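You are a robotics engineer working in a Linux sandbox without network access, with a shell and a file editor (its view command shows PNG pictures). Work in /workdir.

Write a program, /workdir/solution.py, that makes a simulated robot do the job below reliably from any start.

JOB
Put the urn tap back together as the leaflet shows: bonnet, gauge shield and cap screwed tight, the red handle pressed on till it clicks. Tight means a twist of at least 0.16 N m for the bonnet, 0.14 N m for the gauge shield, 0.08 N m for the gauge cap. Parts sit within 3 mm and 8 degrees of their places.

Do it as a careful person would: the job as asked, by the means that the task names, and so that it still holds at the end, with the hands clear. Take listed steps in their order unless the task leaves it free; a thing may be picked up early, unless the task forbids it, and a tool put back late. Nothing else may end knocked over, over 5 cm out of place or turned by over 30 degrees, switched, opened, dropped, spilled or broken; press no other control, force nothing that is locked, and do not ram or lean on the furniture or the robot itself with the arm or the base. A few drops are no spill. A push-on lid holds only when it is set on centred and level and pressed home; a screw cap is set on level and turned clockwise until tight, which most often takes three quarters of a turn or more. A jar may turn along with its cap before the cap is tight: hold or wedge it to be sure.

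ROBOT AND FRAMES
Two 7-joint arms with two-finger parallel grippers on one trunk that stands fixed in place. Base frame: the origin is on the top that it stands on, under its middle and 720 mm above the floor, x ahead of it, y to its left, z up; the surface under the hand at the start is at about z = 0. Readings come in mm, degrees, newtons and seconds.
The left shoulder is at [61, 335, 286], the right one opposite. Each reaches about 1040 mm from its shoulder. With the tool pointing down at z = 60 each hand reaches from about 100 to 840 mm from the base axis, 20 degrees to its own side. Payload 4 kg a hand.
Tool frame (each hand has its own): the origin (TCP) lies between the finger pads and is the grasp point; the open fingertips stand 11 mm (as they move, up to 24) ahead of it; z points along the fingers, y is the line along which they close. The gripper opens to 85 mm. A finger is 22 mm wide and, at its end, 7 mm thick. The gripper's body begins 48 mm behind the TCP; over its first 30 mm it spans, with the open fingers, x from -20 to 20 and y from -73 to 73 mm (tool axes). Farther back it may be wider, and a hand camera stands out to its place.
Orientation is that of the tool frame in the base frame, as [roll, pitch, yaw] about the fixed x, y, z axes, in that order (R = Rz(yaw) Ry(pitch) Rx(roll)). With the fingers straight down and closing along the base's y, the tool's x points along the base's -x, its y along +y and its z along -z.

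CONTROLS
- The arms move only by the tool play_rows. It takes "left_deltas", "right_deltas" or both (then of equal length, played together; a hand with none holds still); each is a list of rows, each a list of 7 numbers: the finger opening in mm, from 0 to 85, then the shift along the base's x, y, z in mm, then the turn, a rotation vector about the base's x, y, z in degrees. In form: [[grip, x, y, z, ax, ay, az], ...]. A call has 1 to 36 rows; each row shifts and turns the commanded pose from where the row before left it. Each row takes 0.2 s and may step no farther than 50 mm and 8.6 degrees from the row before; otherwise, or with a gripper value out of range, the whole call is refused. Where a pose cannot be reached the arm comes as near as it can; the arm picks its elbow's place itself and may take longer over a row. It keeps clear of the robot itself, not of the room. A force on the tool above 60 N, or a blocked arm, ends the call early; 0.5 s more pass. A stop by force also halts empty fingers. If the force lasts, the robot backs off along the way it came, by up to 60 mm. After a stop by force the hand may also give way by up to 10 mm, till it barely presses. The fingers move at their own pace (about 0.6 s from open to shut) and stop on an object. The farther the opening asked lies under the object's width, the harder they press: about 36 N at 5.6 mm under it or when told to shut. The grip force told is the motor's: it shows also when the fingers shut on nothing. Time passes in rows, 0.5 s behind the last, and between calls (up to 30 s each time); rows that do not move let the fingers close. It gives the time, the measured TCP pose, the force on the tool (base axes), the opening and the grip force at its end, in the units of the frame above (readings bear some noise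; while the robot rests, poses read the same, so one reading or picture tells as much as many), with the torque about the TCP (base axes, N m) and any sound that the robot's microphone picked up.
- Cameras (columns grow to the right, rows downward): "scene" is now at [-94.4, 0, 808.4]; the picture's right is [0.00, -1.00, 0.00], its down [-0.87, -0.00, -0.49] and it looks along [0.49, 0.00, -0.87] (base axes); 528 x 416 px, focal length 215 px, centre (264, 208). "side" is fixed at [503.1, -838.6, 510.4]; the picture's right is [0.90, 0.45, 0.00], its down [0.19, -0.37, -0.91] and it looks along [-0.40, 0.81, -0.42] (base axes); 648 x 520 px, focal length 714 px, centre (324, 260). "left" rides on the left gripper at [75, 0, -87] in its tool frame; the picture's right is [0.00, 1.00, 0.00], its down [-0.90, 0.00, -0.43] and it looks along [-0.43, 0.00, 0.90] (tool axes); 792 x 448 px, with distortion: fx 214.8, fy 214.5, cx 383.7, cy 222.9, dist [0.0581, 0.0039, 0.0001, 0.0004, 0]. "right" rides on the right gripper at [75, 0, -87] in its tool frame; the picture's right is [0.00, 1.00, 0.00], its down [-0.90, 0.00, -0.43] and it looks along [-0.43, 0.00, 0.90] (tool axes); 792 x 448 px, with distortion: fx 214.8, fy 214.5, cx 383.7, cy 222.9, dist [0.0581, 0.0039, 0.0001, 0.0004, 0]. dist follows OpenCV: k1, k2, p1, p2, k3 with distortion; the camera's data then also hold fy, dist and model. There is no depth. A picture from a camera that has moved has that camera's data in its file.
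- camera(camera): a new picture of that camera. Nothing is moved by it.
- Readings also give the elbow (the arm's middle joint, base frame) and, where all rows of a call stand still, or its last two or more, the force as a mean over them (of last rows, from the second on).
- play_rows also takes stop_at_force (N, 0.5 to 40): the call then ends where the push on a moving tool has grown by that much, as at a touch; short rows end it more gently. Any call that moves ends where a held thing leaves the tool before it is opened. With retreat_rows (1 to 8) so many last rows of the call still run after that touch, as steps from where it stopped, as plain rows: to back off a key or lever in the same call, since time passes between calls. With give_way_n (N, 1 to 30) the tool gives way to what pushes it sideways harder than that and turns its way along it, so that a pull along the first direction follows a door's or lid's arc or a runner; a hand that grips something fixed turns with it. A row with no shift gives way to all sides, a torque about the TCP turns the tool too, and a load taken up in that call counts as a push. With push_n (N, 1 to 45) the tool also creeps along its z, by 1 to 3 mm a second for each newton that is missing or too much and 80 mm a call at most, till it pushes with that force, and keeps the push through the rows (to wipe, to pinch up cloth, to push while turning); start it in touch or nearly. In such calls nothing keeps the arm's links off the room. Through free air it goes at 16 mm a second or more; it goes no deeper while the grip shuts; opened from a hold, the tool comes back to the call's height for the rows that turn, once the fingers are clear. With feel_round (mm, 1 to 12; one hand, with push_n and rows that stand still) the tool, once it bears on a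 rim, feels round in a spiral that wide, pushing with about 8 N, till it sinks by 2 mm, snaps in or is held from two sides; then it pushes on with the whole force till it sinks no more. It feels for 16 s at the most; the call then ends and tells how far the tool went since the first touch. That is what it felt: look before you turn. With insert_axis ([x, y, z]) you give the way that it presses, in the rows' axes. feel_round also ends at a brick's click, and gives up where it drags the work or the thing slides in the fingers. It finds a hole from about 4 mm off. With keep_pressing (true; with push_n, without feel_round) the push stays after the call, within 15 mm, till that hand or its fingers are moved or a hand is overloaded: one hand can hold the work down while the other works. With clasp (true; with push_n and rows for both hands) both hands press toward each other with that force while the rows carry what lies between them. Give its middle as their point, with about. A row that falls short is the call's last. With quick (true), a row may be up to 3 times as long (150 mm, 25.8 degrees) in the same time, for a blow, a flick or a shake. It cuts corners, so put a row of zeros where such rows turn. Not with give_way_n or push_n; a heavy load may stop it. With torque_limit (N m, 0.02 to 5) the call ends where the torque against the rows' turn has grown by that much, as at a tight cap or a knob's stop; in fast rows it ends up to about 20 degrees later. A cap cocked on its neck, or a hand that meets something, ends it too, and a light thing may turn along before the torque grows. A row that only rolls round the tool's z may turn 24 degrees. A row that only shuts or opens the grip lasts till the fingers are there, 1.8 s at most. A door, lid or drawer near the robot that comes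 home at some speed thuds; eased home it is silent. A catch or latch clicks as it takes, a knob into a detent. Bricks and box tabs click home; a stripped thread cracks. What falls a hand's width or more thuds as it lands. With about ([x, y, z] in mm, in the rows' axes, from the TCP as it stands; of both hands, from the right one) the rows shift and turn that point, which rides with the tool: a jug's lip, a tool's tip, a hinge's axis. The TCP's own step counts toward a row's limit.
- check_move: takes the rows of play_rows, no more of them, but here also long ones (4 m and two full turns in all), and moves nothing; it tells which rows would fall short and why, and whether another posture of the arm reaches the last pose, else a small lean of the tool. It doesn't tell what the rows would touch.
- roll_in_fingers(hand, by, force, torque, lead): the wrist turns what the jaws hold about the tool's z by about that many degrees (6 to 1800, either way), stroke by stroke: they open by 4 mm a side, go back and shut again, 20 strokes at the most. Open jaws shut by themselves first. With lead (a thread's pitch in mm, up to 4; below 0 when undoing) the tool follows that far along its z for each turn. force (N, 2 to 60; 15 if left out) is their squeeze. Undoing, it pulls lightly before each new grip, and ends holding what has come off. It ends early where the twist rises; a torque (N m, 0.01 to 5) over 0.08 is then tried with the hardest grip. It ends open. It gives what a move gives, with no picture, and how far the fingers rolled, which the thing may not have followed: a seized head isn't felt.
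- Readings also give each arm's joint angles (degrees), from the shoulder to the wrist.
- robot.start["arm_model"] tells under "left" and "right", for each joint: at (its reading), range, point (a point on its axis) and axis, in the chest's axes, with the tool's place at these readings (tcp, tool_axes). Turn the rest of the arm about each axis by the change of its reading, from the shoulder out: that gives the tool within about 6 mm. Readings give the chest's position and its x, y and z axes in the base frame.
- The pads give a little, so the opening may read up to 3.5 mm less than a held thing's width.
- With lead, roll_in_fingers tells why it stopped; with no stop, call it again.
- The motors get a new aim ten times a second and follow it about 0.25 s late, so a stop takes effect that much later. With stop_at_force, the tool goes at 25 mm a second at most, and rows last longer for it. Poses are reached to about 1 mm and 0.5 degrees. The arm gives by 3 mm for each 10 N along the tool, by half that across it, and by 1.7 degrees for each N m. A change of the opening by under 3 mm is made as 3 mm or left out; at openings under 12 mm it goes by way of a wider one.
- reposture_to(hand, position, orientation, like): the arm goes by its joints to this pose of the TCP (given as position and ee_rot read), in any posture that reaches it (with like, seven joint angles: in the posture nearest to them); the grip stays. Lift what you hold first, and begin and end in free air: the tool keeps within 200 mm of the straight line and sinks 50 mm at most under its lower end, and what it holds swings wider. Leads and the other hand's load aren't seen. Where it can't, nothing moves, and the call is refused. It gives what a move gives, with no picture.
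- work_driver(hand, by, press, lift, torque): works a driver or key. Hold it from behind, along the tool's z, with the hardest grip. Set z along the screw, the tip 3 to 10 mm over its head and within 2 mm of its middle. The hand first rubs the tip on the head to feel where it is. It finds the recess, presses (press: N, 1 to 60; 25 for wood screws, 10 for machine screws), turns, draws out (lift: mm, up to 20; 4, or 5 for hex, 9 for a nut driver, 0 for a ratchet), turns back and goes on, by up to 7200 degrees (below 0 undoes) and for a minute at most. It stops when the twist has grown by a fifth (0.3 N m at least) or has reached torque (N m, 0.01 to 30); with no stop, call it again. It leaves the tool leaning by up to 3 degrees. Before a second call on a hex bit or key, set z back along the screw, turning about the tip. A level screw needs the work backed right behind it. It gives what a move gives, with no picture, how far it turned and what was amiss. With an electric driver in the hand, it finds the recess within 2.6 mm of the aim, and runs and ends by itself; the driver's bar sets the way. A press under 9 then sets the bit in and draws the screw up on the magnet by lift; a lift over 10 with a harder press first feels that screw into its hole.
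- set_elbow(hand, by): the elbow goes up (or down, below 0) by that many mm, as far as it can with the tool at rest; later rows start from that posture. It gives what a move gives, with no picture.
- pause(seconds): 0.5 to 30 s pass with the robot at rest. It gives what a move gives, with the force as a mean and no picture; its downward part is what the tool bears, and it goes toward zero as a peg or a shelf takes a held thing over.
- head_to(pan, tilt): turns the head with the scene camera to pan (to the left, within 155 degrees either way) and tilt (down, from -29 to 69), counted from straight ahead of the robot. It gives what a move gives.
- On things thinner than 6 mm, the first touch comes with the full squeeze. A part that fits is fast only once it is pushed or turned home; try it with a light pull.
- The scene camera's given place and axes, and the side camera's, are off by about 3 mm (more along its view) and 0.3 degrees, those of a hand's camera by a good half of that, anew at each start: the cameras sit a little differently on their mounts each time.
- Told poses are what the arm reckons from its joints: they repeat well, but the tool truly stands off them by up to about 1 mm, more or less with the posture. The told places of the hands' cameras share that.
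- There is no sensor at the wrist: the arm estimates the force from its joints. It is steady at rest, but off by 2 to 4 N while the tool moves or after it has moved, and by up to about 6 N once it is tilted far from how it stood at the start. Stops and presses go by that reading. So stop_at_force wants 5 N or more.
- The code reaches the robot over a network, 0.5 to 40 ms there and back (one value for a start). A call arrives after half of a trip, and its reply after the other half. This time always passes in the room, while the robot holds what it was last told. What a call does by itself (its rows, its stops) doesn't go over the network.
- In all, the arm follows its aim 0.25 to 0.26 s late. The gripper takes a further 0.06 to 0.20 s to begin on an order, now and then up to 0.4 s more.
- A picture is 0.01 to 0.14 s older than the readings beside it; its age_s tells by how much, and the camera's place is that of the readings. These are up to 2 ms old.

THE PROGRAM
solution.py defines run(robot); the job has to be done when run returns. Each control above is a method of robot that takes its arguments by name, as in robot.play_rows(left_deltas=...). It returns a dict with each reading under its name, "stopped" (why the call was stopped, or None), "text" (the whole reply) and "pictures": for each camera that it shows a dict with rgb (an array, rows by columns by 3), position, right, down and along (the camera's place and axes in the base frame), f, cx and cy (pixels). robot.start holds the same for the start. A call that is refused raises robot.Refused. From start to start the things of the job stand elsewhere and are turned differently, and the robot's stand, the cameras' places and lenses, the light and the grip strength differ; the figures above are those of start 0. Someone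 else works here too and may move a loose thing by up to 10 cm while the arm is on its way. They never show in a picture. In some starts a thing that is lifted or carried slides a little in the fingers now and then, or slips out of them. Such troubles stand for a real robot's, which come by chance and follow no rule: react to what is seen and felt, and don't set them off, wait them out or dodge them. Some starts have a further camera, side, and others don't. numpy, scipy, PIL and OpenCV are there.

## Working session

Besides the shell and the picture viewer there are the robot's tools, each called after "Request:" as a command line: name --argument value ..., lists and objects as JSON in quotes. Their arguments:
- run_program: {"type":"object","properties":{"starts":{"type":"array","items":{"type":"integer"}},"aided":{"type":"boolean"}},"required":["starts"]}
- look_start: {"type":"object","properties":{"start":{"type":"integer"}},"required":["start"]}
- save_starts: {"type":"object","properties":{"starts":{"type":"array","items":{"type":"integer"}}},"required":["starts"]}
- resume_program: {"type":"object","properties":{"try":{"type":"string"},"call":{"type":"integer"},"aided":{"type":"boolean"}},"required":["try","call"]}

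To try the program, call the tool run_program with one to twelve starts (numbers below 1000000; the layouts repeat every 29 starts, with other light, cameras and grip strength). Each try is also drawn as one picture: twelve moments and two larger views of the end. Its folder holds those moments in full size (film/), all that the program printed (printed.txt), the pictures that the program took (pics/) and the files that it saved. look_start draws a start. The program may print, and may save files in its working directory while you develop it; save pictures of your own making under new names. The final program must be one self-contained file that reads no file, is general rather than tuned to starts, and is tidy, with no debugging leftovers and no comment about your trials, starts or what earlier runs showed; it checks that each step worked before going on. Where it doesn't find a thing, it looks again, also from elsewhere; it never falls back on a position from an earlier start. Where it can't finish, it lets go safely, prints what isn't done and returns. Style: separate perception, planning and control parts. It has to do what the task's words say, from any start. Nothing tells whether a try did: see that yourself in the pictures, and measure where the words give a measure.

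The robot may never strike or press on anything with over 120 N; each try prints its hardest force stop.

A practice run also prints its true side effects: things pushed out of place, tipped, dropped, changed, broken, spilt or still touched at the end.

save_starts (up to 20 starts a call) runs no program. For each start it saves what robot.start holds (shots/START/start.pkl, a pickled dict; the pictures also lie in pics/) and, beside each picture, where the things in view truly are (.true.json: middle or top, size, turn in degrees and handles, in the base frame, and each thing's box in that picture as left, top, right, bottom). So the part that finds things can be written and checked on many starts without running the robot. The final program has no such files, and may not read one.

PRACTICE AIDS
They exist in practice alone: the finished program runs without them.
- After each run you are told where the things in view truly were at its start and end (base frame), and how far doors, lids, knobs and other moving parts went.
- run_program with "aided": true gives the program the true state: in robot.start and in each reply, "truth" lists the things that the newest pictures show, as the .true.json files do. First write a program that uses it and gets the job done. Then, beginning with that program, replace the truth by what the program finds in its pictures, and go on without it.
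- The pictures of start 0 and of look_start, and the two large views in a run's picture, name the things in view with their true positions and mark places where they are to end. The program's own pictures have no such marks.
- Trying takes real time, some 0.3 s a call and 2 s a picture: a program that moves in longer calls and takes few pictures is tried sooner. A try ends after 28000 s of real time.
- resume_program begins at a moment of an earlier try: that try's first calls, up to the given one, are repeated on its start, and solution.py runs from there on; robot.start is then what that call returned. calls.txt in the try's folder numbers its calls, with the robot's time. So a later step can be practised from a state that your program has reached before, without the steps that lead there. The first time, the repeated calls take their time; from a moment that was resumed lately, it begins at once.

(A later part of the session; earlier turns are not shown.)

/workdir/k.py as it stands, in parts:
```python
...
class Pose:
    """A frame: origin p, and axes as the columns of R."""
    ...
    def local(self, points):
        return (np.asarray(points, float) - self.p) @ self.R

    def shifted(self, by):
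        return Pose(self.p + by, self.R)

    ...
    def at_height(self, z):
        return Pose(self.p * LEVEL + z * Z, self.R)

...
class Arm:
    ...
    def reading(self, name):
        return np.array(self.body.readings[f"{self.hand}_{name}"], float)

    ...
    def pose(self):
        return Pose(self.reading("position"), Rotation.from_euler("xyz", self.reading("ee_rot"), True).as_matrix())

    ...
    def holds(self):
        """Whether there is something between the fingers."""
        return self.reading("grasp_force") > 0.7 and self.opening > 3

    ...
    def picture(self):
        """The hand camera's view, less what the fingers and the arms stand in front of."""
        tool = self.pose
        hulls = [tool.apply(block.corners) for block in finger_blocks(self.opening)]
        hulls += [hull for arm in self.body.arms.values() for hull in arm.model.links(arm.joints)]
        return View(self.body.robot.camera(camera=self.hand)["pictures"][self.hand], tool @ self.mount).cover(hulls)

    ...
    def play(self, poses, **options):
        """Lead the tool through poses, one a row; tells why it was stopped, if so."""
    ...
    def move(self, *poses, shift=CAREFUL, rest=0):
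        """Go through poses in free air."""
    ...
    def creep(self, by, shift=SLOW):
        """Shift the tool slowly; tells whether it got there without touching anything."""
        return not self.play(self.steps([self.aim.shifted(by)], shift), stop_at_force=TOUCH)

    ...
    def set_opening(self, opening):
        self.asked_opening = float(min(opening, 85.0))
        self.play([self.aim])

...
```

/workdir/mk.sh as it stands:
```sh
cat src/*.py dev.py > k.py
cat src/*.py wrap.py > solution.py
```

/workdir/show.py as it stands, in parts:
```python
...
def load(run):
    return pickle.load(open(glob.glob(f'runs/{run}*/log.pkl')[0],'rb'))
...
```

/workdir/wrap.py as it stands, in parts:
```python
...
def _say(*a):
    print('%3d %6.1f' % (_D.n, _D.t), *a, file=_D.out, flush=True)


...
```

```bash
cd /workdir && grep -n "=== seal" runs/051_start14/trace.txt | head -3; awk '$1>=360 && $1<=520' runs/051_start14/trace.txt | cut -c1-200 | sed 's/ q \[[^]]*\]//' | head -170
```

```text
423:367  615.4 >> assemble =================== seal
524:450  721.8 >> assemble =================== seal
561:482  760.4 >> assemble =================== seal
360  610.7 r play (5, array([ 0.3, -0.2, 29.2]))  -> [229.8 -12.5 194.7] F [ 1.1 -0.8 -1.5] w 0.0 31.3   
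360  610.7 >> inspect 
361  611.7 r play (1, array([0., 0., 0.]))  -> [229.8 -12.5 194.6] F [ 1.  -0.8 -1.5] w 22.1 0.0   
363  612.5 r play (1, array([0.5, 0.6, 0. ]))  -> [230.7 -12.4 194.7] F [ 0.3 -0.2 -0.7] w 22.1 0.0   
364  613.4 r play (2, array([ 0. ,  0. , -4.3]))  -> [230.2 -12.3 190.4] F [ 0.  -0.5  0.4] w 22.1 0.1   
365  613.4 PIC 56 right
366  615.4 r play (7, array([ -0.9, -75. ,   0. ]))  -> [229.  -87.1 190.8] F [ 1.5 -0.1  0.2] w 22.1 0.0   
367  615.4 PIC 57 right
367  615.4 MATCH score 0.67 col 0.98 off [-0.3  0.3  0.1] | [229.9 -11.7 130.9] tilt 0 yaw -91 TRUE [230.0, -11.0, 132.0] tilt 0 (n367)
367  615.4 E43 SIGHT_FITTED 0.2s handle True | [230.2 -11.8 130.8] tilt 0 yaw -91 TRUE [230.0, -11.0, 132.0] tilt 0 (n367)
367  615.4 >> assemble =================== seal
369  618.4 r play (5, array([ 0. ,  0. , 64.4]))  -> [229.  -86.9 255.1] F [1.5 0.9 0.1] w 22.1 0.1   
370  624.4 r play (27, array([  71.5, -587.3,    0. ]))  -> [ 300.4 -674.4  255.1] F [ 2.4 -0.4  0.9] w 22.1 0.1   
371  626.1 r play (6, array([ 0.,  0., 75.]))  -> [ 301.  -674.4  330.2] F [ 1.6  0.5 -0.3] w 22.1 0.0   
372  630.3 r repo   -> [ 301.3 -674.2  330.5] F [1.5 1.  0. ] w 22.1 0.1   
373  631.4 l play (1, array([0., 0., 0.]))  -> [301.3 674.5 329.7] F [-0.2 -0.5  1.6] w 28.0 0.1   
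375  639.4 l play (36, array([ 135.8, -807.5,    0. ]))  -> [ 437.3 -133.   330. ] F [1.1 1.3 0.3] w 28.0 0.0   
376  641.1 l play (6, array([-132.4, -114.6,    0. ]))  -> [ 304.2 -247.5  330.3] F [-1.1  0.5  0.6] w 28.0 0.1   
377  645.2 l play (18, array([   2.9,   -6.7, -241.6]))  -> [ 308.  -254.3   88.4] F [0.3 1.3 0.1] w 28.0 0.0   
377  645.2 >> take left cost 1.7 lean 0
378  645.2 PIC 58 left
378  645.2 E44 SIGHT 0.2s seal [ 288.2 -326.7    4.2] tilt 0 yaw -0 TRUE [288.0, -327.0, 4.0] tilt 0 (n378)
379  647.4 l play (7, array([-18.9, -71.8, -14.7]))  -> [ 288.3 -326.3   73.8] F [0.6 0.2 1.1] w 28.0 0.0   
380  647.4 PIC 59 left
380  647.4 E45 SIGHT 0.5s seal [ 288.1 -326.7    4.3] tilt 0 yaw -0 TRUE [288.0, -327.0, 4.0] tilt 0 (n380)
381  648.7 l play (1, array([-0.1,  0. ,  0. ]))  -> [ 288.3 -326.3   73.9] F [0.5 0.1 1.1] w 28.0 0.0   
382  652.2 l play (15, array([  0.,   0., -45.])) {'stop_at_force': 6.0} -> [ 288.3 -325.8   28.2] F [-2.1  0.8  0.6] w 28.0 0.0   
383  653.3 l play (1, array([0., 0., 0.]))  -> [ 288.3 -325.8   28.2] F [-2.1  0.9  0.7] w 12.0 21.2   
384  654.7 l play (4, array([0., 0., 0.]))  -> [ 288.4 -325.8   28.2] F [-2.1  0.8  0.5] w 12.0 21.6   
385  655.4 l play (1, array([0., 0., 4.]))  -> [ 288.5 -326.4   33.1] F [-1.2  1.2 -0.9] w 12.0 21.1   
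386  656.7 l play (4, array([ 0.,  0., 45.]))  -> [ 289.1 -326.6   77.5] F [1.8 1.9 0. ] w 12.0 21.1   
388  659.2 l play (7, array([ -1.1,   3.1, 100. ]))  -> [ 287.7 -323.   177.8] F [-0.6  0.3 -1. ] w 12.0 21.0   
389  662.2 l play (12, array([-110.7,  298.2,    0. ]))  -> [176.8 -24.2 177.4] F [ 1.   0.3 -0.8] w 12.0 21.0   
390  663.1 l play (2, array([ 0. ,  0. , -1.7]))  -> [176.8 -24.6 176.2] F [-0.1  0.   0.4] w 12.0 21.5   
390  663.1 >> lower 
391  663.1 PIC 60 left
391  663.1 E46 SIGHT_LOAD 0.1s seal slid False 0.49 0.48 held [ 1.  -0.  27.9] ax [ -0.1   0.  -57.3] | [177.3 -25.4 152.3] tilt 1 yaw 59 TRUE [178.0, -26.0, 152.0] tilt 0 (n391)
392  665.5 l play (8, array([ 52.5, -53.7, -30. ]))  -> [229.2 -78.6 145.8] F [-0.4  0.1  0.9] w 12.0 21.5   
393  665.5 PIC 61 left
393  665.5 E47 SIGHT_LOAD 0.1s seal slid False 0.43 0.53 held [ 1.  -0.  27.9] ax [ -0.1   0.  -57.3] | [229.7 -79.4 121.9] tilt 1 yaw 59 TRUE [230.0, -80.0, 122.0] tilt 0 (n393)
393  665.5 E48 SIGHT_TARGET 0.3s meets [229.  -79.3  90.6] rests [229.  -79.3  86.9] tap [229.6 -11.5   0.7]
394  666.6 l play (1, array([-0.7,  0.1,  0. ]))  -> [228.4 -78.7 145.9] F [-0.3  0.5  1.4] w 12.0 20.9   
395  667.8 l play (3, array([  0.1,   0.2, -15.9]))  -> [228.9 -78.4 129.9] F [0.5 0.7 1.5] w 12.0 21.3   
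396  668.5 l play (1, array([-0.2, -0.1, -1.4])) {'stop_at_force': 6.0} -> [228.7 -78.3 128.7] F [-0.2  1.   1.4] w 12.0 21.2   
397  669.2 l play (1, array([ 0. ,  0. , -1.7])) {'stop_at_force': 6.0} -> [228.7 -78.2 126.3] F [0.3 0.  2. ] w 12.0 21.1   
398  670.0 l play (1, array([-0.1, -0.2, -0.8])) {'stop_at_force': 6.0} -> [228.7 -78.4 126.7] F [0.2 0.1 1.9] w 12.0 21.1   
399  670.7 l play (1, array([ 0. ,  0. , -2.7])) {'stop_at_force': 6.0} -> [228.  -78.  123.5] F [0.3 0.4 1.3] w 12.0 21.3   
400  671.4 l play (1, array([ 0.3, -0.3, -1. ])) {'stop_at_force': 6.0} -> [228.7 -78.3 122.4] F [ 0.1 -0.4  1.3] w 12.0 21.2   
401  672.2 l play (1, array([ 0. ,  0. , -1.4])) {'stop_at_force': 6.0} -> [228.8 -78.4 121.1] F [-0.2 -0.5  1.4] w 12.0 20.7   
402  674.2 l play (7, array([ 0. ,  0. , -6.3])) {'stop_at_force': 6.0} -> [229.  -78.7 117.9] F [0.5 0.8 1.6] w 12.0 21.4 stopped in row 7 (left hand): the force on 
403  674.2 PIC 62 left
403  674.2 E49 SIGHT_LOAD 0.1s seal slid False 0.52 0.50 held [ 1.  -0.  27.9] ax [ -0.1   0.  -57.3] | [229.5 -79.5  94. ] tilt 1 yaw 59 TRUE [230.0, -80.0, 94.0] tilt 0 (n403)
404  676.0 l play (5, array([ 0. ,  0. , 28.1]))  -> [228.3 -79.1 145.8] F [0.6 0.5 0.6] w 12.0 20.9   
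406  677.7 l play (4, array([ 0.,  0., 50.]))  -> [228.3 -78.7 196.1] F [0.  0.7 0.5] w 12.0 21.1   
407  678.9 l play (3, array([-53.3,  53.6,   0. ]))  -> [174.7 -25.  196.2] F [-0.3 -0.3 -0.4] w 12.0 21.1   
408  680.0 l play (3, array([  0. ,   0. , -19.4]))  -> [175.3 -24.3 176.4] F [ 1.1 -1.5  0.4] w 12.0 21.9   
408  680.0 >> lower 
409  680.0 PIC 63 left
409  680.0 E50 SIGHT_LOAD 0.1s seal slid False 0.45 0.45 held [ 1.  -0.  27.9] ax [ -0.1   0.  -57.3] | [175.9 -25.  152.5] tilt 0 yaw 59 TRUE [177.0, -26.0, 153.0] tilt 1 (n409)
410  682.3 l play (8, array([ 52.5, -53.6, -30. ]))  -> [227.8 -78.6 146.3] F [0.8 0.3 0.9] w 12.0 21.0   
411  682.3 PIC 64 left
411  682.3 E51 SIGHT_LOAD 0.1s seal slid False 0.46 0.47 held [ 1.  -0.  27.9] ax [ -0.1   0.  -57.3] | [228.4 -79.3 122.4] tilt 0 yaw 59 TRUE [229.0, -80.0, 122.0] tilt 1 (n411)
411  682.3 E52 SIGHT_TARGET 0.3s meets [229.1 -79.3  89.7] rests [229.1 -79.3  86. ] tap [229.6 -11.4  -0.2]
412  683.5 l play (1, array([0.7, 0. , 0. ]))  -> [228.8 -78.5 146.5] F [-0.4  0.7  0.5] w 12.0 21.4   
413  684.7 l play (3, array([ -0.3,  -0.1, -17.4]))  -> [228.3 -78.8 129.3] F [-1.9  1.1 -0.5] w 12.0 20.5   
414  685.4 l play (1, array([ 0. ,  0. , -1.7])) {'stop_at_force': 6.0} -> [228.4 -79.  127.9] F [-1.   1.1 -0.1] w 12.0 20.9   
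415  686.3 l play (1, array([ 0. ,  0.2, -1.8])) {'stop_at_force': 6.0} -> [228.6 -78.5 126. ] F [1.3 1.5 0.6] w 12.0 20.6   
416  687.0 l play (1, array([ 0. ,  0. , -1.4])) {'stop_at_force': 6.0} -> [228.4 -78.7 124.7] F [1.3 1.3 0.2] w 12.0 21.1   
417  687.7 l play (1, array([ 0. ,  0. , -1.6])) {'stop_at_force': 6.0} -> [228.3 -78.4 122.2] F [0.5 0.8 1.8] w 12.0 21.0   
418  688.5 l play (1, array([ 0. ,  0. , -0.6])) {'stop_at_force': 6.0} -> [228.4 -78.5 122.6] F [0.5 0.7 1.7] w 12.0 20.9   
419  689.2 l play (1, array([ 0. ,  0. , -2.5])) {'stop_at_force': 6.0} -> [228.5 -79.1 119. ] F [-0.2  0.4  0.8] w 12.0 20.9   
420  691.2 l play (6, array([ 0. ,  0. , -5.1])) {'stop_at_force': 6.0} -> [228.3 -79.1 117.8] F [ 0.3 -0.2  0.6] w 12.0 20.7 stopped in row 6 (left hand): the force 
421  691.2 PIC 65 left
421  691.2 E53 SIGHT_LOAD 0.1s seal slid False 0.50 0.40 held [ 1.  -0.  27.9] ax [ -0.1   0.  -57.3] | [228.9 -79.8  93.9] tilt 0 yaw 59 TRUE [230.0, -80.0, 94.0] tilt 1 (n421)
422  692.9 l play (5, array([ 0. ,  0. , 28.8]))  -> [228.2 -78.5 146.9] F [1.2 0.5 0.8] w 12.0 21.0   
424  694.6 l play (4, array([ 0.,  0., 50.]))  -> [228.1 -78.7 196.9] F [ 0.3 -0.3  0.3] w 12.0 20.9   
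425  695.8 l play (3, array([-52.5,  54.2,   0. ]))  -> [175.8 -24.2 197.4] F [0.2 0.  0.5] w 12.0 21.0   
426  696.9 l play (3, array([  0. ,   0. , -20.9]))  -> [175.7 -24.5 175.9] F [0.2 0.2 2. ] w 12.0 20.6   
426  696.9 >> lower 
427  696.9 PIC 66 left
427  696.9 E54 SIGHT_LOAD 0.1s seal slid False 0.51 0.53 held [ 1.  -0.  27.9] ax [ -0.1   0.  -57.3] | [176.4 -25.  152. ] tilt 0 yaw 59 TRUE [177.0, -25.0, 152.0] tilt 1 (n427)
428  699.2 l play (8, array([ 52.4, -53.7, -30. ]))  -> [228.4 -77.7 145.5] F [-0.7  0.7  1.1] w 11.5 20.7   
429  699.2 PIC 67 left
429  699.2 E55 SIGHT_LOAD 0.1s seal slid False 0.51 0.50 held [ 1.  -0.  27.9] ax [ -0.1   0.  -57.3] | [229.1 -78.2 121.6] tilt 0 yaw 59 TRUE [230.0, -78.0, 122.0] tilt 0 (n429)
429  699.2 E56 SIGHT_TARGET 0.3s meets [228.9 -79.3  90.3] rests [228.9 -79.3  86.6] tap [229.6 -11.5   0.3]
430  700.4 l play (1, array([ 0.3, -1.7,  0. ]))  -> [228.5 -79.9 145.9] F [0.1 1.6 1. ] w 11.5 21.4   
431  701.5 l play (3, array([  0.2,   0.5, -16.2]))  -> [228.7 -79.6 129.5] F [-0.2  0.3  0.8] w 11.5 21.0   
432  702.2 l play (1, array([ 0. ,  0. , -1.3])) {'stop_at_force': 6.0} -> [229.  -79.8 128.3] F [ 0.1 -0.4  1.3] w 11.5 21.7   
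433  703.0 l play (1, array([-0.2,  0.3, -1.6])) {'stop_at_force': 6.0} -> [228.8 -78.9 126.8] F [0.  0.  0.9] w 11.5 21.4   
434  703.7 l play (1, array([ 0. , -0.3, -1.6])) {'stop_at_force': 6.0} -> [228.7 -79.2 124.6] F [0.  0.4 1.1] w 11.5 21.0   
435  704.4 l play (1, array([ 0. ,  0. , -0.9])) {'stop_at_force': 6.0} -> [228.8 -79.4 124.4] F [0.3 1.  1.5] w 11.5 21.7   
436  705.2 l play (1, array([ 0. ,  0. , -2.2])) {'stop_at_force': 6.0} -> [228.6 -79.3 122.2] F [-0.5  1.4  1.2] w 11.5 21.5   
437  706.1 l play (1, array([ 0. ,  0. , -1.5])) {'stop_at_force': 6.0} -> [228.4 -79.1 120.2] F [-0.9  1.1  1.1] w 11.5 21.0   
438  708.0 l play (6, array([ 0. ,  0. , -5.7])) {'stop_at_force': 6.0} -> [228.6 -79.4 117.8] F [0.  0.3 1.3] w 11.5 21.3 stopped in row 6 (left hand): the force on 
439  708.0 PIC 68 left
439  708.0 E57 SIGHT_LOAD 0.1s seal slid False 0.56 0.46 held [ 1.  -0.  27.9] ax [ -0.1   0.  -57.3] | [229.3 -79.9  93.9] tilt 0 yaw 59 TRUE [230.0, -80.0, 94.0] tilt 1 (n439)
440  709.8 l play (5, array([ 0. ,  0. , 27.9]))  -> [228.8 -79.3 146.3] F [ 0.2  0.8 -0.9] w 11.5 21.0   
440  709.8 !! TROUBLE in assemble it does not go in
440  709.8 >> recover 
441  710.5 l play (1, array([0., 0., 0.]))  -> [228.8 -79.2 145.9] F [ 0.2  0.8 -1. ] w 11.5 21.4   
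441  710.5 >> set_down 
442  710.5 PIC 69 left
442  710.5 E58 SIGHT_LOAD 0.1s seal slid False 0.48 0.46 held [ 1.  -0.  27.9] ax [ -0.1   0.  -57.3] | [229.5 -79.7 122. ] tilt 0 yaw 59 TRUE [230.0, -80.0, 122.0] tilt 1 (n442)
444  714.2 l play (8, array([-88.4, -89.7,   0. ]))  -> [ 139.6 -168.9  145.9] F [ 0.9 -0.4  0. ] w 11.5 21.2   
445  716.1 l play (7, array([  0. ,   0. , -82.8]))  -> [ 139.7 -169.    63. ] F [1.8 0.6 1.4] w 11.5 21.1   
446  716.1 PIC 70 left
446  716.1 E59 SIGHT_LOAD 0.1s seal slid False 0.53 0.45 held [ 1.  -0.  27.9] ax [ -0.1   0.  -57.3] | [ 139.5 -169.9   39.1] tilt 0 yaw -1 TRUE [139.0, -170.0, 39.0] tilt 1 (n446)
447  717.0 l play (1, array([  0.,   0., -15.]))  -> [ 140.  -168.9   48.3] F [-2.   0.9  2.5] w 11.5 21.6   
448  718.9 l play (7, array([  0. ,   0. , -20.3])) {'stop_at_force': 6.0} -> [ 139.7 -168.9   28.4] F [0.8 0.3 1.1] w 11.5 21.7   
449  719.9 l play (1, array([0., 0., 0.]))  -> [ 139.7 -168.9   28.3] F [0.8 0.  0.6] w 23.2 0.0   
450  721.8 l play (7, array([ 0. , -0.1, 55. ]))  -> [ 139.8 -169.6   82.8] F [ 1.  -0.1 -0.3] w 23.2 0.0   
450  721.8 >> assemble =================== seal
451  723.9 l play (1, array([0., 0., 0.]))  -> [ 139.8 -168.7   82.9] F [ 1.2  0.8 -0.4] w 28.0 0.1   
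453  725.1 l play (2, array([ 0.,  0., 25.]))  -> [ 140.  -168.4  107.7] F [0.6 1.2 0.6] w 28.0 0.1   
454  726.2 l play (3, array([19.2, 71.6,  0. ]))  -> [159.2 -97.4 107.7] F [-0.1  0.   1.6] w 28.0 0.1   
455  727.4 l play (3, array([  0. ,   0. , -19.1]))  -> [159.3 -97.5  88.5] F [-0.8  0.7  0.4] w 28.0 0.0   
455  727.4 >> take left cost 0.9 lean 0
456  727.4 PIC 71 left
456  727.4 E60 SIGHT 0.1s seal [ 139.6 -169.9    4.2] tilt 0 yaw -1 TRUE [139.0, -171.0, 4.0] tilt 0 (n456)
457  729.5 l play (7, array([-19.8, -72.3, -14.8]))  -> [ 139.  -169.6   74. ] F [0.8 0.  0.6] w 28.0 0.0   
458  729.5 PIC 72 left
458  729.5 E61 SIGHT 0.5s seal [ 139.6 -170.     3.8] tilt 0 yaw -1 TRUE [139.0, -171.0, 4.0] tilt 0 (n458)
459  730.8 l play (1, array([ 0. , -0.1, -0.4]))  -> [ 139.  -169.6   73.1] F [ 0.7 -0.4  1. ] w 28.0 0.0   
460  734.4 l play (15, array([  0.,   0., -45.])) {'stop_at_force': 6.0} -> [ 139.4 -169.5   27.9] F [-0.1 -0.2  0.2] w 28.0 0.1   
461  736.0 l play (1, array([0., 0., 0.]))  -> [ 139.4 -169.5   28.1] F [-0.1 -0.1  0.3] w 11.5 20.7   
462  737.3 l play (4, array([0., 0., 0.]))  -> [ 139.4 -169.5   28.1] F [-0.1 -0.1  0.4] w 11.5 21.1   
463  738.1 l play (1, array([0., 0., 4.]))  -> [ 139.6 -169.3   32.4] F [0.3 0.1 0.4] w 11.5 20.9   
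464  739.4 l play (4, array([ 0.,  0., 45.]))  -> [ 139.3 -169.8   77.6] F [-0.2  1.3  1.5] w 11.5 20.9   
466  742.5 l play (10, array([ 13.9,  27.9, 100. ]))  -> [ 153.4 -142.1  178.1] F [0.9 0.6 2.1] w 11.5 21.3   
467  744.5 l play (8, array([ 22.6, 116.6,   0. ]))  -> [176.3 -26.  177. ] F [-1.3  0.2  0.6] w 7.7 0.1 stopped in row 8 (left hand): the held thing left the tool; t
467  744.5 !! TROUBLE in assemble it has slipped out of the fingers
467  744.5 >> recover 
468  745.4 l play (1, array([0., 0., 0.]))  -> [176.3 -25.8 177.1] F [-1.7 -0.1 -0.1] w 26.4 0.1   
468  745.4 >> inspect 
470  747.2 l play (2, array([ 0.,  0., 25.]))  -> [175.8 -25.9 202.9] F [ 0.2  2.1 -0.1] w 26.4 0.1   
471  748.3 l play (3, array([ 52.5, -53.4,   0. ]))  -> [229.4 -79.3 202.2] F [-0.1 -0.2  1.6] w 26.4 0.1   
472  749.9 l play (5, array([  0. ,   0. , -55.2]))  -> [228.7 -79.2 147.2] F [0.2 0.4 0.8] w 26.4 0.0   
473  749.9 PIC 73 left
474  752.0 l play (8, array([-52.4,  53.7,  30. ]))  -> [176.1 -25.9 176.7] F [-0.5  0.4 -0.6] w 26.4 0.1   
475  752.0 PIC 74 left
475  752.0 E62 SIGHT_FITTED 0.0s seal False | none
477  753.2 l play (2, array([ 0.,  0., 25.]))  -> [176.  -25.8 201.9] F [0.1 0.8 0.1] w 26.4 0.0   
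478  756.9 l play (16, array([ 52.4, -53.7,   0. ]))  -> [228.7 -79.5 202.1] F [-0.3  0.3  2.1] w 26.4 0.1   
479  758.4 l play (5, array([  0.,   0., -55.]))  -> [228.4 -79.5 147. ] F [-0.9  1.   1.3] w 26.4 0.0   
480  758.4 PIC 75 left
481  760.4 l play (7, array([-38.2, -64.5,   0. ]))  -> [ 190.3 -143.5  146.6] F [1.2 1.4 1.4] w 26.4 0.1   
482  760.4 PIC 76 left
482  760.4 E63 SIGHT_FITTED 0.0s seal False | none
482  760.4 >> assemble =================== seal
482  760.4 >> survey 
484  764.1 l play (11, array([  0. ,   0. , 158.2]))  -> [ 190.5 -143.6  305.3] F [ 0.1 -0.2 -0.5] w 26.4 0.2   
485  772.1 l play (36, array([152.2, 785.1,   0. ]))  -> [342.6 641.8 305.1] F [0.9 1.2 0.6] w 26.4 0.1   
486  773.0 l play (2, array([-42. ,  32.7,   0. ]))  -> [300.  674.1 304.9] F [ 1.  -0.3  0.7] w 26.4 0.1   
487  774.2 l play (3, array([ 0.,  0., 25.]))  -> [300.8 674.1 330.1] F [0.  0.3 0.1] w 26.4 0.0   
488  775.5 l play (1, array([0., 0., 0.]))  -> [300.8 674.  329.8] F [0.  0.3 0. ] w 85.1 0.0   
490  776.5 l play (2, array([0., 0., 0.]))  -> [300.8 674.  329.9] F [0.  0.4 0.1] w 85.1 0.1   
491  776.5 PIC 77 left
493  779.5 l play (12, array([  23.2, -287.9,  -30. ]))  -> [323.1 385.5 300.4] F [-0.7  1.3  0.7] w 85.1 0.1   
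494  779.5 PIC 78 left
496  782.5 l play (12, array([   6.2, -245.4,    0. ]))  -> [329.9 140.4 299.8] F [1.4 1.7 1.3] w 85.1 0.0   
497  782.5 PIC 79 left
499  784.8 l play (8, array([-164.5,  -48.2,    0. ]))  -> [165.7  93.  299.9] F [ 1.  -0.5  0.6] w 85.1 0.1   
500  784.8 PIC 80 left
502  791.4 l play (29, array([135.1, 581.5,   0. ]))  -> [300.9 674.3 300.2] F [ 1.5 -0.3  0.7] w 85.1 0.2   
503  792.5 l play (3, array([ 0.,  0., 30.]))  -> [300.8 674.  330.2] F [ 0.   0.9 -0.7] w 85.1 0.1   
504  793.9 r play (1, array([0., 0., 0.]))  -> [ 301.3 -674.2  330.1] F [ 1.5  1.1 -0.3] w 85.1 0.0   
506  794.8 r play (2, array([-0.5,  0.1, -0.5]))  -> [ 301.3 -674.2  330.2] F [ 1.6  1.1 -0.2] w 85.1 0.0   
507  794.8 PIC 81 right
509  797.9 r play (12, array([ 23.2, 287.9, -30. ]))  -> [ 323.5 -385.7  299.4] F [1.3 0.  0.1] w 85.1 0.0   
510  797.9 PIC 82 right
```

```bash
cd /workdir && cat pre4.py; cat > pre5.py <<'EOF'
def go(job, robot):
    arm = job.arms[HAND]; job.arm = arm
    arm.asked_opening = 8.0
    rim = arm.pose
    rng = np.random.default_rng(1)
    out = []
    for k in range(70):
        d = rng.uniform(-2, 2, 2)
        goal = rim.shifted(rim.R @ [*d, 0] * LEVEL)
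        arm.move(arm.aim.at_height(rim.p[2] + 6), shift=3)
        arm.move(goal.shifted(6 * Z), shift=3)
        arm.creep(-4 * Z, 1)
        a = rim.local(arm.pose.p)
        ok = arm.creep(-4.5 * Z, 1)
        b = rim.local(arm.pose.p)
        out.append([*a, *b, ok])
        _say('PROBE', a, b, ok, arm.opening)
    np.save('probe.npy', np.array(out))
    arm.picture()
HAND = 'left'
EOF
python3 mkres.py 51 14 403 pre5.py && tail -5 solution.py
```

```text
def go(job,robot):
    arm=job.arms['right']; arm.asked_opening=0; job.arm=arm
    def show(tag):
        r=arm.body.readings
        s='%s p %s F %s M %s w %s %s %s'%(tag,arm.pose.p,arm.reading('wrist_force'),r['right_moment'],r['right_width'],r.get('heard') or '',(r['stopped'] or '')[:60])
        print(s); return 'snap' in s
    arm.creep(-22*Z); show('touch')
    p0=arm.aim
    for up,down,n in ((0,12,4),(0,12,2),(0,12,1),(0,18,1),(10,18,1),(25,18,1)):
        arm.move(p0.shifted(up*Z),shift=SLOW)
        a=arm.aim; b=p0.shifted(-down*Z)
        arm.play([a.toward(b,(i+1)/n) for i in range(n)]+[b]*2)
        if show('up %d down %d rows %d'%(up,down,n)): break
    arm.move(p0.shifted(10*Z),shift=SLOW)
        out.append([*a, *b, ok])
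        _say('PROBE', a, b, ok, arm.opening)
    np.save('probe.npy', np.array(out))
    arm.picture()
HAND = 'left'
```

Request:
resume_program --try "051_start14" --call 403 --aided true

```text
start 14: the program ran to its end; ended at 1010 s after 281 calls; force stops 0; side effects: tap seal is still touched; picture: runs/052_start14/film.png
truly, at the start (base frame, mm): seat cup middle [181.0, -235.0, 11.0], turned 41.0 degrees; valve stem middle [437.0, 236.0, 26.0], turned 137.0 degrees; valve spring middle [213.0, -293.0, 8.0], turned 91.0 degrees; gauge seal middle [288.0, -327.0, 4.0], turned 72.0 degrees; sight tube middle [290.0, 125.0, 54.0], turned -79.0 degrees; bonnet middle [246.0, 276.0, 21.0], turned -94.0 degrees; tap handle middle [111.0, -56.0, 9.0], turned 151.0 degrees; gauge shield middle [97.0, 89.0, 14.0], turned -171.0 degrees; gauge cap middle [144.0, -289.0, 8.0], turned -53.0 degrees; leaflet middle [445.0, -82.0, 133.0], turned -97.0 degrees; thrust washer middle [335.0, -468.0, 3.0], turned -91.0 degrees; spacer bush middle [335.0, -403.0, 8.0], turned -91.0 degrees; wash jet middle [267.0, -454.0, 17.0], turned -91.0 degrees; leaflet middle [505.0, -710.0, 133.0], turned -91.0 degrees; wash jet middle [267.0, -410.0, 17.0], turned -91.0 degrees; wash jet middle [222.0, -453.0, 17.0], turned -91.0 degrees
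truly, at the end (base frame, mm): seat cup middle [230.0, -12.0, 69.0], turned 73.0 degrees; valve spring middle [231.0, -12.0, 92.0], turned 134.0 degrees; gauge seal middle [231.0, -81.0, 94.0], turned 123.0 degrees; sight tube middle [290.0, 125.0, 54.0], turned -79.0 degrees; bonnet middle [230.0, -12.0, 85.0], turned -108.0 degrees; tap handle middle [230.0, -11.0, 132.0], turned 89.0 degrees; gauge shield middle [97.0, 89.0, 14.0], turned -171.0 degrees; gauge cap middle [144.0, -289.0, 8.0], turned -53.0 degrees; leaflet middle [445.0, -82.0, 133.0], turned -97.0 degrees; draining block middle [285.0, 150.0, 9.0], turned -79.0 degrees; leaflet middle [505.0, -710.0, 133.0], turned -91.0 degrees; wash arm middle [280.0, -707.0, 13.0], turned -91.0 degrees; rinse arm middle [352.0, -708.0, 10.0], turned -91.0 degrees; wash jet middle [222.0, -409.0, 17.0], turned -91.0 degrees; wash jet middle [267.0, -410.0, 17.0], turned -91.0 degrees; wash jet middle [177.0, -409.0, 17.0], turned -91.0 degrees
calls 281 t 1010.3 cpu 2
```

```bash
cd /workdir && cat > pl.py <<'EOF'
import numpy as np,cv2,sys
ims=[]
for f in sys.argv[1:]:
    A=np.load(f'runs/{f}/probe.npy'); im=np.full((500,500,3),255,np.uint8)
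    for g in range(-3,4): cv2.line(im,(250+80*g,0),(250+80*g,500),(200,200,200) if g else (0,0,0)); cv2.line(im,(0,250+80*g),(500,250+80*g),(200,200,200) if g else (0,0,0))
    for a in A:
        p=lambda v:(int(250+80*v[0]),int(250-80*v[1]))
        ok=a[5]>1.2
        cv2.line(im,p(a[:2]),p(a[3:5]),(160,160,160)); cv2.circle(im,p(a[3:5]),6,(0,160,0) if ok else (0,0,255),-1)
    ims.append(im)
cv2.imwrite('v/probe.png',np.hstack(ims))
EOF
python3 pl.py 052_start14; grep PROBE runs/052_start14/trace.txt | head -70 | cut -c1-100
```

```text
  4  678.8 PROBE [-0.2  1.8 -2.1] [0.4 2.  0.1] True 12.0
  8  683.6 PROBE [-1.3  2.2 -2.1] [-1.5  2.1 -0.1] True 12.0
 12  688.3 PROBE [-0.6  0.  -1.9] [-1.2 -0.6  2.7] True 12.0
 16  693.3 PROBE [ 1.3  0.  -2. ] [ 1.6 -0.2 -0. ] False 12.0
 20  697.8 PROBE [-0.1 -1.9 -1.5] [-0.1 -1.8  0.1] True 12.0
 24  702.8 PROBE [ 0.4  0.  -2. ] [0.8 0.1 0.2] False 12.0
 28  707.5 PROBE [-0.8  1.4 -2.6] [-0.5  1.6  0.2] True 12.0
 32  712.2 PROBE [-1.3 -0.7 -1.8] [-1.1 -0.2  2.7] True 12.0
 36  717.0 PROBE [-1.8 -0.1 -2.1] [-1.6  0.2  0.1] True 12.0
 40  721.7 PROBE [-1.2 -0.9 -2. ] [-1.5 -0.8  2.7] True 12.0
 44  726.4 PROBE [ 0.6 -0.4 -1.7] [ 0.8 -0.5  0.1] True 12.0
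 48  731.1 PROBE [-0.3  2.2 -1.9] [-0.2  2.3  0.1] True 12.0
 52  735.9 PROBE [ 1.6  1.1 -2.1] [1.9 1.2 0.1] True 12.0
 56  740.9 PROBE [-0.2 -0.5 -2. ] [-0.2 -0.5  0.3] False 12.0
 60  745.6 PROBE [-0.7  1.3 -2. ] [-1.3  1.1  2.9] True 12.0
 64  750.6 PROBE [ 0.3 -1.5 -2.3] [ 0.3 -1.5  0.2] True 12.0
 68  755.3 PROBE [ 0.6  0.2 -2.4] [1.2 0.5 0.2] True 12.0
 72  760.0 PROBE [ 0.4  1.6 -1.7] [0.6 1.8 0.2] True 12.0
 76  764.7 PROBE [-1.4 -0.1 -2.5] [-1.6 -0.4  1.9] True 12.0
 80  769.5 PROBE [ 0.1 -2.4 -2.1] [ 0.3 -1.8 -0. ] True 12.0
 84  774.4 PROBE [ 0.3  1.3 -1.8] [0.6 1.4 0.1] True 12.0
 88  779.1 PROBE [ 0.3 -1.2 -2.3] [ 0.2 -1.2 -0. ] True 12.0
 92  783.9 PROBE [ 1.  0. -2.] [1.4 0.1 0.3] True 12.0
 96  788.9 PROBE [ 0.1  0.3 -2. ] [0.6 0.8 0.2] False 12.0
100  793.8 PROBE [-1.7  1.3 -1.9] [-1.5  1.4  0. ] False 12.0
104  798.6 PROBE [ 0.2  1.2 -1.9] [-0.1  0.9  0.2] False 12.0
108  803.3 PROBE [-1.   1.3 -1.6] [-0.8  1.5  2.9] True 12.0
112  808.0 PROBE [-0.6 -1.8 -1.7] [-0.4 -1.6 -0. ] True 12.0
116  813.0 PROBE [ 1.9  1.2 -1.6] [2.1 1.4 0. ] True 12.0
120  817.7 PROBE [ 1.8 -0.3 -2.2] [1.8 0.1 0.2] True 12.0
124  822.6 PROBE [-0.2 -2.3 -1.9] [-0.4 -2.1 -0. ] True 12.0
128  827.5 PROBE [ 1.   0.7 -1.7] [1.2 0.8 0.1] True 12.0
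132  832.5 PROBE [ 1.5 -1.3 -1.8] [ 1.6 -1.2  0.3] False 12.0
136  837.4 PROBE [-1.2  0.4 -1.9] [-0.7  0.7  2.9] True 12.0
140  842.1 PROBE [ 1.4  2.  -1.7] [1.9 2.  0.3] True 12.0
144  847.1 PROBE [-1.2 -0.3 -2.2] [-1.2 -0.1  2.2] True 12.0
148  851.8 PROBE [ 1.8  0.1 -2. ] [2.  0.1 0.2] True 12.0
152  856.5 PROBE [ 1.  -1.8 -1.9] [ 1.2 -1.8  0.3] True 12.0
156  861.5 PROBE [ 0.9  2.  -2.2] [1.2 2.  0.4] True 12.0
160  866.2 PROBE [ 1.4  1.6 -2. ] [1.4 1.5 0.4] True 12.0
164  870.9 PROBE [ 0.6 -0.8 -2.1] [ 1.1 -0.7  0.6] True 12.0
168  876.0 PROBE [ 1.7 -0.7 -2.2] [ 1.2 -1.1  0.4] False 12.0
172  880.7 PROBE [ 1.3 -2.2 -1.5] [ 1.8 -1.6  0.5] True 12.0
176  885.4 PROBE [ 1.  -1.7 -1.9] [ 1.8 -0.9  0.3] True 12.0
180  890.1 PROBE [-0.1 -0.9 -1.7] [-0.  -0.7  0.4] True 12.0
184  894.9 PROBE [ 0.7 -1.  -1.8] [ 1.3 -0.8  0.5] True 12.0
188  899.6 PROBE [-0.  -2.2 -1.9] [ 0.2 -1.8  0.5] True 12.0
192  904.4 PROBE [-0.6 -0.2 -1.8] [-0.9 -0.1  2.6] True 12.0
196  909.1 PROBE [-1.6  1.1 -2. ] [-1.5  0.6  2.8] True 12.0
200  913.8 PROBE [-0.1  0.5 -2.2] [0.3 1.  0.7] True 12.0
204  918.9 PROBE [ 0.5 -0.1 -2.3] [ 0.9 -0.   0.5] False 12.0
208  923.6 PROBE [ 1.   0.6 -1.7] [1.3 0.8 0.6] True 12.0
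212  928.4 PROBE [ 1.2 -0.6 -2.3] [ 1.4 -0.6  0.7] True 12.0
216  933.1 PROBE [ 0.4 -1.7 -1.6] [ 0.6 -1.5  0.4] True 12.0
220  937.8 PROBE [ 1.9 -1.5 -1.5] [ 2.3 -1.3  0.5] True 12.0
224  942.5 PROBE [-0.9 -1.9 -1.5] [-1.  -2.   0.3] True 12.0
228  947.3 PROBE [-1.1  0.9 -2.2] [-1.3  0.7  2.5] True 11.5
232  952.5 PROBE [ 1.1 -1.7 -1.6] [ 0.9 -1.9  0.3] False 11.5
236  957.2 PROBE [-0.6 -0.3 -1.6] [-0.6 -0.3  3.1] True 11.5
240  962.0 PROBE [ 0.6 -0.4 -1.5] [ 0.8 -0.1  0.8] True 12.0
244  966.7 PROBE [ 0.3  1.6 -1.6] [0.7 1.4 0.5] True 12.0
248  971.7 PROBE [ 0.5 -0.1 -1.7] [ 0.6 -0.1  0.6] False 12.0
252  976.4 PROBE [ 0.2 -0.8 -2.1] [-0.1 -0.5  0.8] True 12.0
256  981.4 PROBE [-1.2 -1.5 -2.1] [-2.1 -1.3  0.1] False 11.5
260  986.1 PROBE [-0.  -1.1 -1.9] [-0.1 -0.9  0.9] True 11.5
264  990.8 PROBE [-0.4  0.3 -1.8] [-0.1  0.4  0.8] True 12.0
268  995.5 PROBE [ 2.3  0.8 -1.6] [2.6 1.1 0.6] True 12.0
272 1000.3 PROBE [ 1.9  0.9 -1.7] [2.1 0.9 0.8] False 11.5
276 1005.6 PROBE [-0.3  1.9 -2.1] [0.2 1.8 0.7] False 11.5
280 1010.3 PROBE [ 0.8 -0.3 -2.1] [ 1.1 -0.1  1. ] True 11.5
```

View /workdir/v/probe.png

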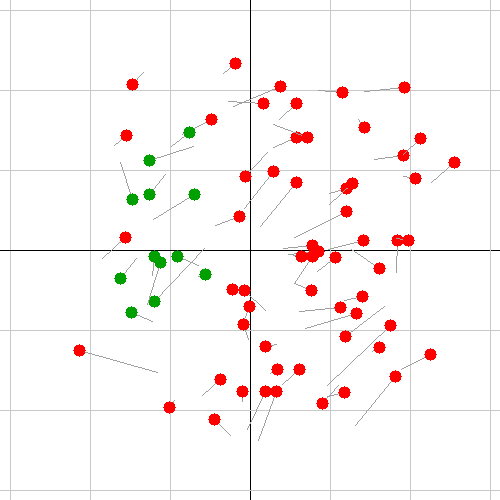

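```bash
cd /workdir && cat > pre6.py <<'EOF'
def go(job, robot):
    arm = job.arms[HAND]; job.arm = arm
    arm.asked_opening = 8.0
    rim = arm.pose
    rng = np.random.default_rng(1)
    def above(d):
        arm.move(arm.aim.at_height(rim.p[2] + 6), shift=3)
        arm.move(rim.shifted(rim.R @ [*d, 0] * LEVEL + 6 * Z), shift=3)
        arm.creep(-4 * Z, 1)
    def feel(n):
        for k in range(n):
            d = rng.uniform(-1.5, 1.5, 2) + [-1, 0]
            above(d); arm.creep(-4.5 * Z, 1)
            a = rim.local(arm.pose.p)
            if a[2] > 1.2: continue
            t = _D.t
            arm.play([arm.aim] * 3, push_n=(5, 8)[k % 2], feel_round=2); arm.aim = arm.pose
            _say('FEEL', (5, 8)[k % 2], a, rim.local(arm.pose.p), '%.1f' % (_D.t - t), arm.opening, arm.body.readings['text'][-250:].replace('\n', ' '))
    feel(10)
    spot = Pose(np.array([139.7, -168.9, 28.0]), rim.R)
    for sq in (12, 11, 13):
        arm.move(arm.aim.at_height(170)); arm.move(spot.at_height(170)); arm.move(spot.at_height(45)); arm.creep(-17 * Z)
        arm.set_opening(28); arm.set_opening(sq); arm.play([arm.aim] * 4)
        _say('GRIP', sq, arm.opening, arm.reading('grasp_force'))
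        arm.move(spot.at_height(170)); arm.move(rim.at_height(170)); arm.move(rim.shifted(10 * Z))
        arm.picture()
        out = []
        for k in range(50):
            above(rng.uniform(-1.7, 1.7, 2) + [-1, 0])
            a = rim.local(arm.pose.p)
            ok = arm.creep(-4.5 * Z, 1)
            b = rim.local(arm.pose.p)
            out.append([*a, *b, ok])
            _say('PROBE', sq, a, b, ok, arm.opening, arm.reading('grasp_force'))
        np.save('probe%d.npy' % sq, np.array(out))
        arm.picture()
HAND = 'left'
EOF
python3 mkres.py 51 14 403 pre6.py; sed -i "s#np.load(f'runs/{f}/probe.npy')#np.load(f)#" pl.py
```

```text
(no output)
```

Request:
resume_program --try "051_start14" --call 403 --aided true

```text
start 14: the program ran to its end; ended at 1508 s after 681 calls; force stops 0; side effects: tap seal is still touched; picture: runs/053_start14/film.png
truly, at the start (base frame, mm): seat cup middle [181.0, -235.0, 11.0], turned 41.0 degrees; valve stem middle [437.0, 236.0, 26.0], turned 137.0 degrees; valve spring middle [213.0, -293.0, 8.0], turned 91.0 degrees; gauge seal middle [288.0, -327.0, 4.0], turned 72.0 degrees; sight tube middle [290.0, 125.0, 54.0], turned -79.0 degrees; bonnet middle [246.0, 276.0, 21.0], turned -94.0 degrees; tap handle middle [111.0, -56.0, 9.0], turned 151.0 degrees; gauge shield middle [97.0, 89.0, 14.0], turned -171.0 degrees; gauge cap middle [144.0, -289.0, 8.0], turned -53.0 degrees; leaflet middle [445.0, -82.0, 133.0], turned -97.0 degrees; thrust washer middle [335.0, -468.0, 3.0], turned -91.0 degrees; spacer bush middle [335.0, -403.0, 8.0], turned -91.0 degrees; wash jet middle [267.0, -454.0, 17.0], turned -91.0 degrees; leaflet middle [505.0, -710.0, 133.0], turned -91.0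 degrees; wash jet middle [267.0, -410.0, 17.0], turned -91.0 degrees; wash jet middle [222.0, -453.0, 17.0], turned -91.0 degrees
truly, at the end (base frame, mm): gauge seal middle [229.0, -80.0, 89.0], turned 120.0 degrees; sight tube middle [290.0, 125.0, 54.0], turned -79.0 degrees; bonnet middle [230.0, -12.0, 85.0], turned -108.0 degrees; tap handle middle [230.0, -11.0, 132.0], turned 89.0 degrees; gauge shield middle [97.0, 89.0, 14.0], turned -171.0 degrees; gauge cap middle [144.0, -289.0, 8.0], turned -53.0 degrees; leaflet middle [445.0, -82.0, 133.0], turned -97.0 degrees; draining block middle [285.0, 150.0, 9.0], turned -79.0 degrees; leaflet middle [505.0, -710.0, 133.0], turned -91.0 degrees; wash arm middle [280.0, -707.0, 13.0], turned -91.0 degrees; rinse arm middle [352.0, -708.0, 10.0], turned -91.0 degrees; wash jet middle [222.0, -409.0, 17.0], turned -91.0 degrees; wash jet middle [267.0, -410.0, 17.0], turned -91.0 degrees; wash jet middle [177.0, -409.0, 17.0], turned -91.0 degrees; spacer bush middle [335.0, -403.0, 8.0], turned -91.0 degrees; jet block middle [222.0, -431.0, 8.0], turned -91.0 degrees
calls 681 t 1508.4 cpu 3
```

```bash
cd /workdir && d=runs/053_start14; python3 pl.py $d/probe11.npy $d/probe12.npy $d/probe13.npy; grep -E "FEEL|GRIP" $d/trace.txt | cut -c1-330; grep PROBE $d/trace.txt | awk 'NR%10==0' | cut -c1-100; grep -c "left the tool" $d/trace.txt
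```

```text
  9  700.8 FEEL 8 [-1.9  1.6 -0.2] [-1.7  2.   1.5] 17.1 12.0 ft joints allow a turn about the tool's z of: [260.0, -190.0] the left tool went since the first touch: [-0.2, -0.1, -1.5] chest position: [-0.1, -0.1, 285.9] chest axes: [[1.0, 0.0, 0.0], [0.0, 1.0, 0.0], [0.0, 0.0, 1.0]] head pan, tilt: [0.4, 61.3]
 51  755.4 GRIP 12 13.1 5.4
264 1010.0 GRIP 11 11.2 0.0
476 1265.6 GRIP 13 13.1 0.0
 96  809.3 PROBE 12 [-1.3 -1.5 -2.6] [-1.  -1.3  0.2] False 11.2 0.1
136  856.5 PROBE 12 [ 0.5  0.4 -2.2] [0.1 0.1 0.8] False 11.2 0.2
176  904.1 PROBE 12 [-0.6  1.2 -1.8] [ 0.1  0.9 -0.8] False 11.2 1.0
216  951.1 PROBE 12 [-2.   1.7 -2.1] [-1.5  0.6  1.2] True 11.5 1.1
256  998.7 PROBE 12 [-1.1  0.7 -2.1] [-0.7 -0.   1.5] True 11.2 0.9
308 1063.3 PROBE 11 [-0.3  0.2 -2.2] [-0.3  0.1  1.5] True 11.2 0.2
348 1110.5 PROBE 11 [-2.   1.5 -2.9] [-1.8  1.3 -0.1] True 11.2 0.3
388 1158.7 PROBE 11 [ 0.6  0.  -1.8] [0.9 0.1 1.7] True 11.2 0.1
428 1206.7 PROBE 11 [-2.3  0.  -2.2] [-2.3 -0.5  1.2] True 11.2 0.1
468 1254.5 PROBE 11 [-0.6 -0.4 -1.5] [-0.3 -0.3  1.7] True 11.2 0.0
520 1318.7 PROBE 13 [ 0.5 -1.3 -1.8] [ 0.5 -1.8  1.5] True 13.1 0.1
560 1365.9 PROBE 13 [-1.8 -0.7 -2.2] [-2.  -0.8  2. ] True 13.1 0.2
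600 1413.7 PROBE 13 [-2.4 -1.5 -2.2] [-2.1 -1.4  1.6] True 13.1 0.0
640 1461.1 PROBE 13 [-2.9 -1.8 -1.6] [-2.2 -1.8  1.4] True 13.1 0.0
680 1508.4 PROBE 13 [-2.5 -2.  -1.6] [-2.5 -2.3  1.5] True 13.1 0.0
2
```

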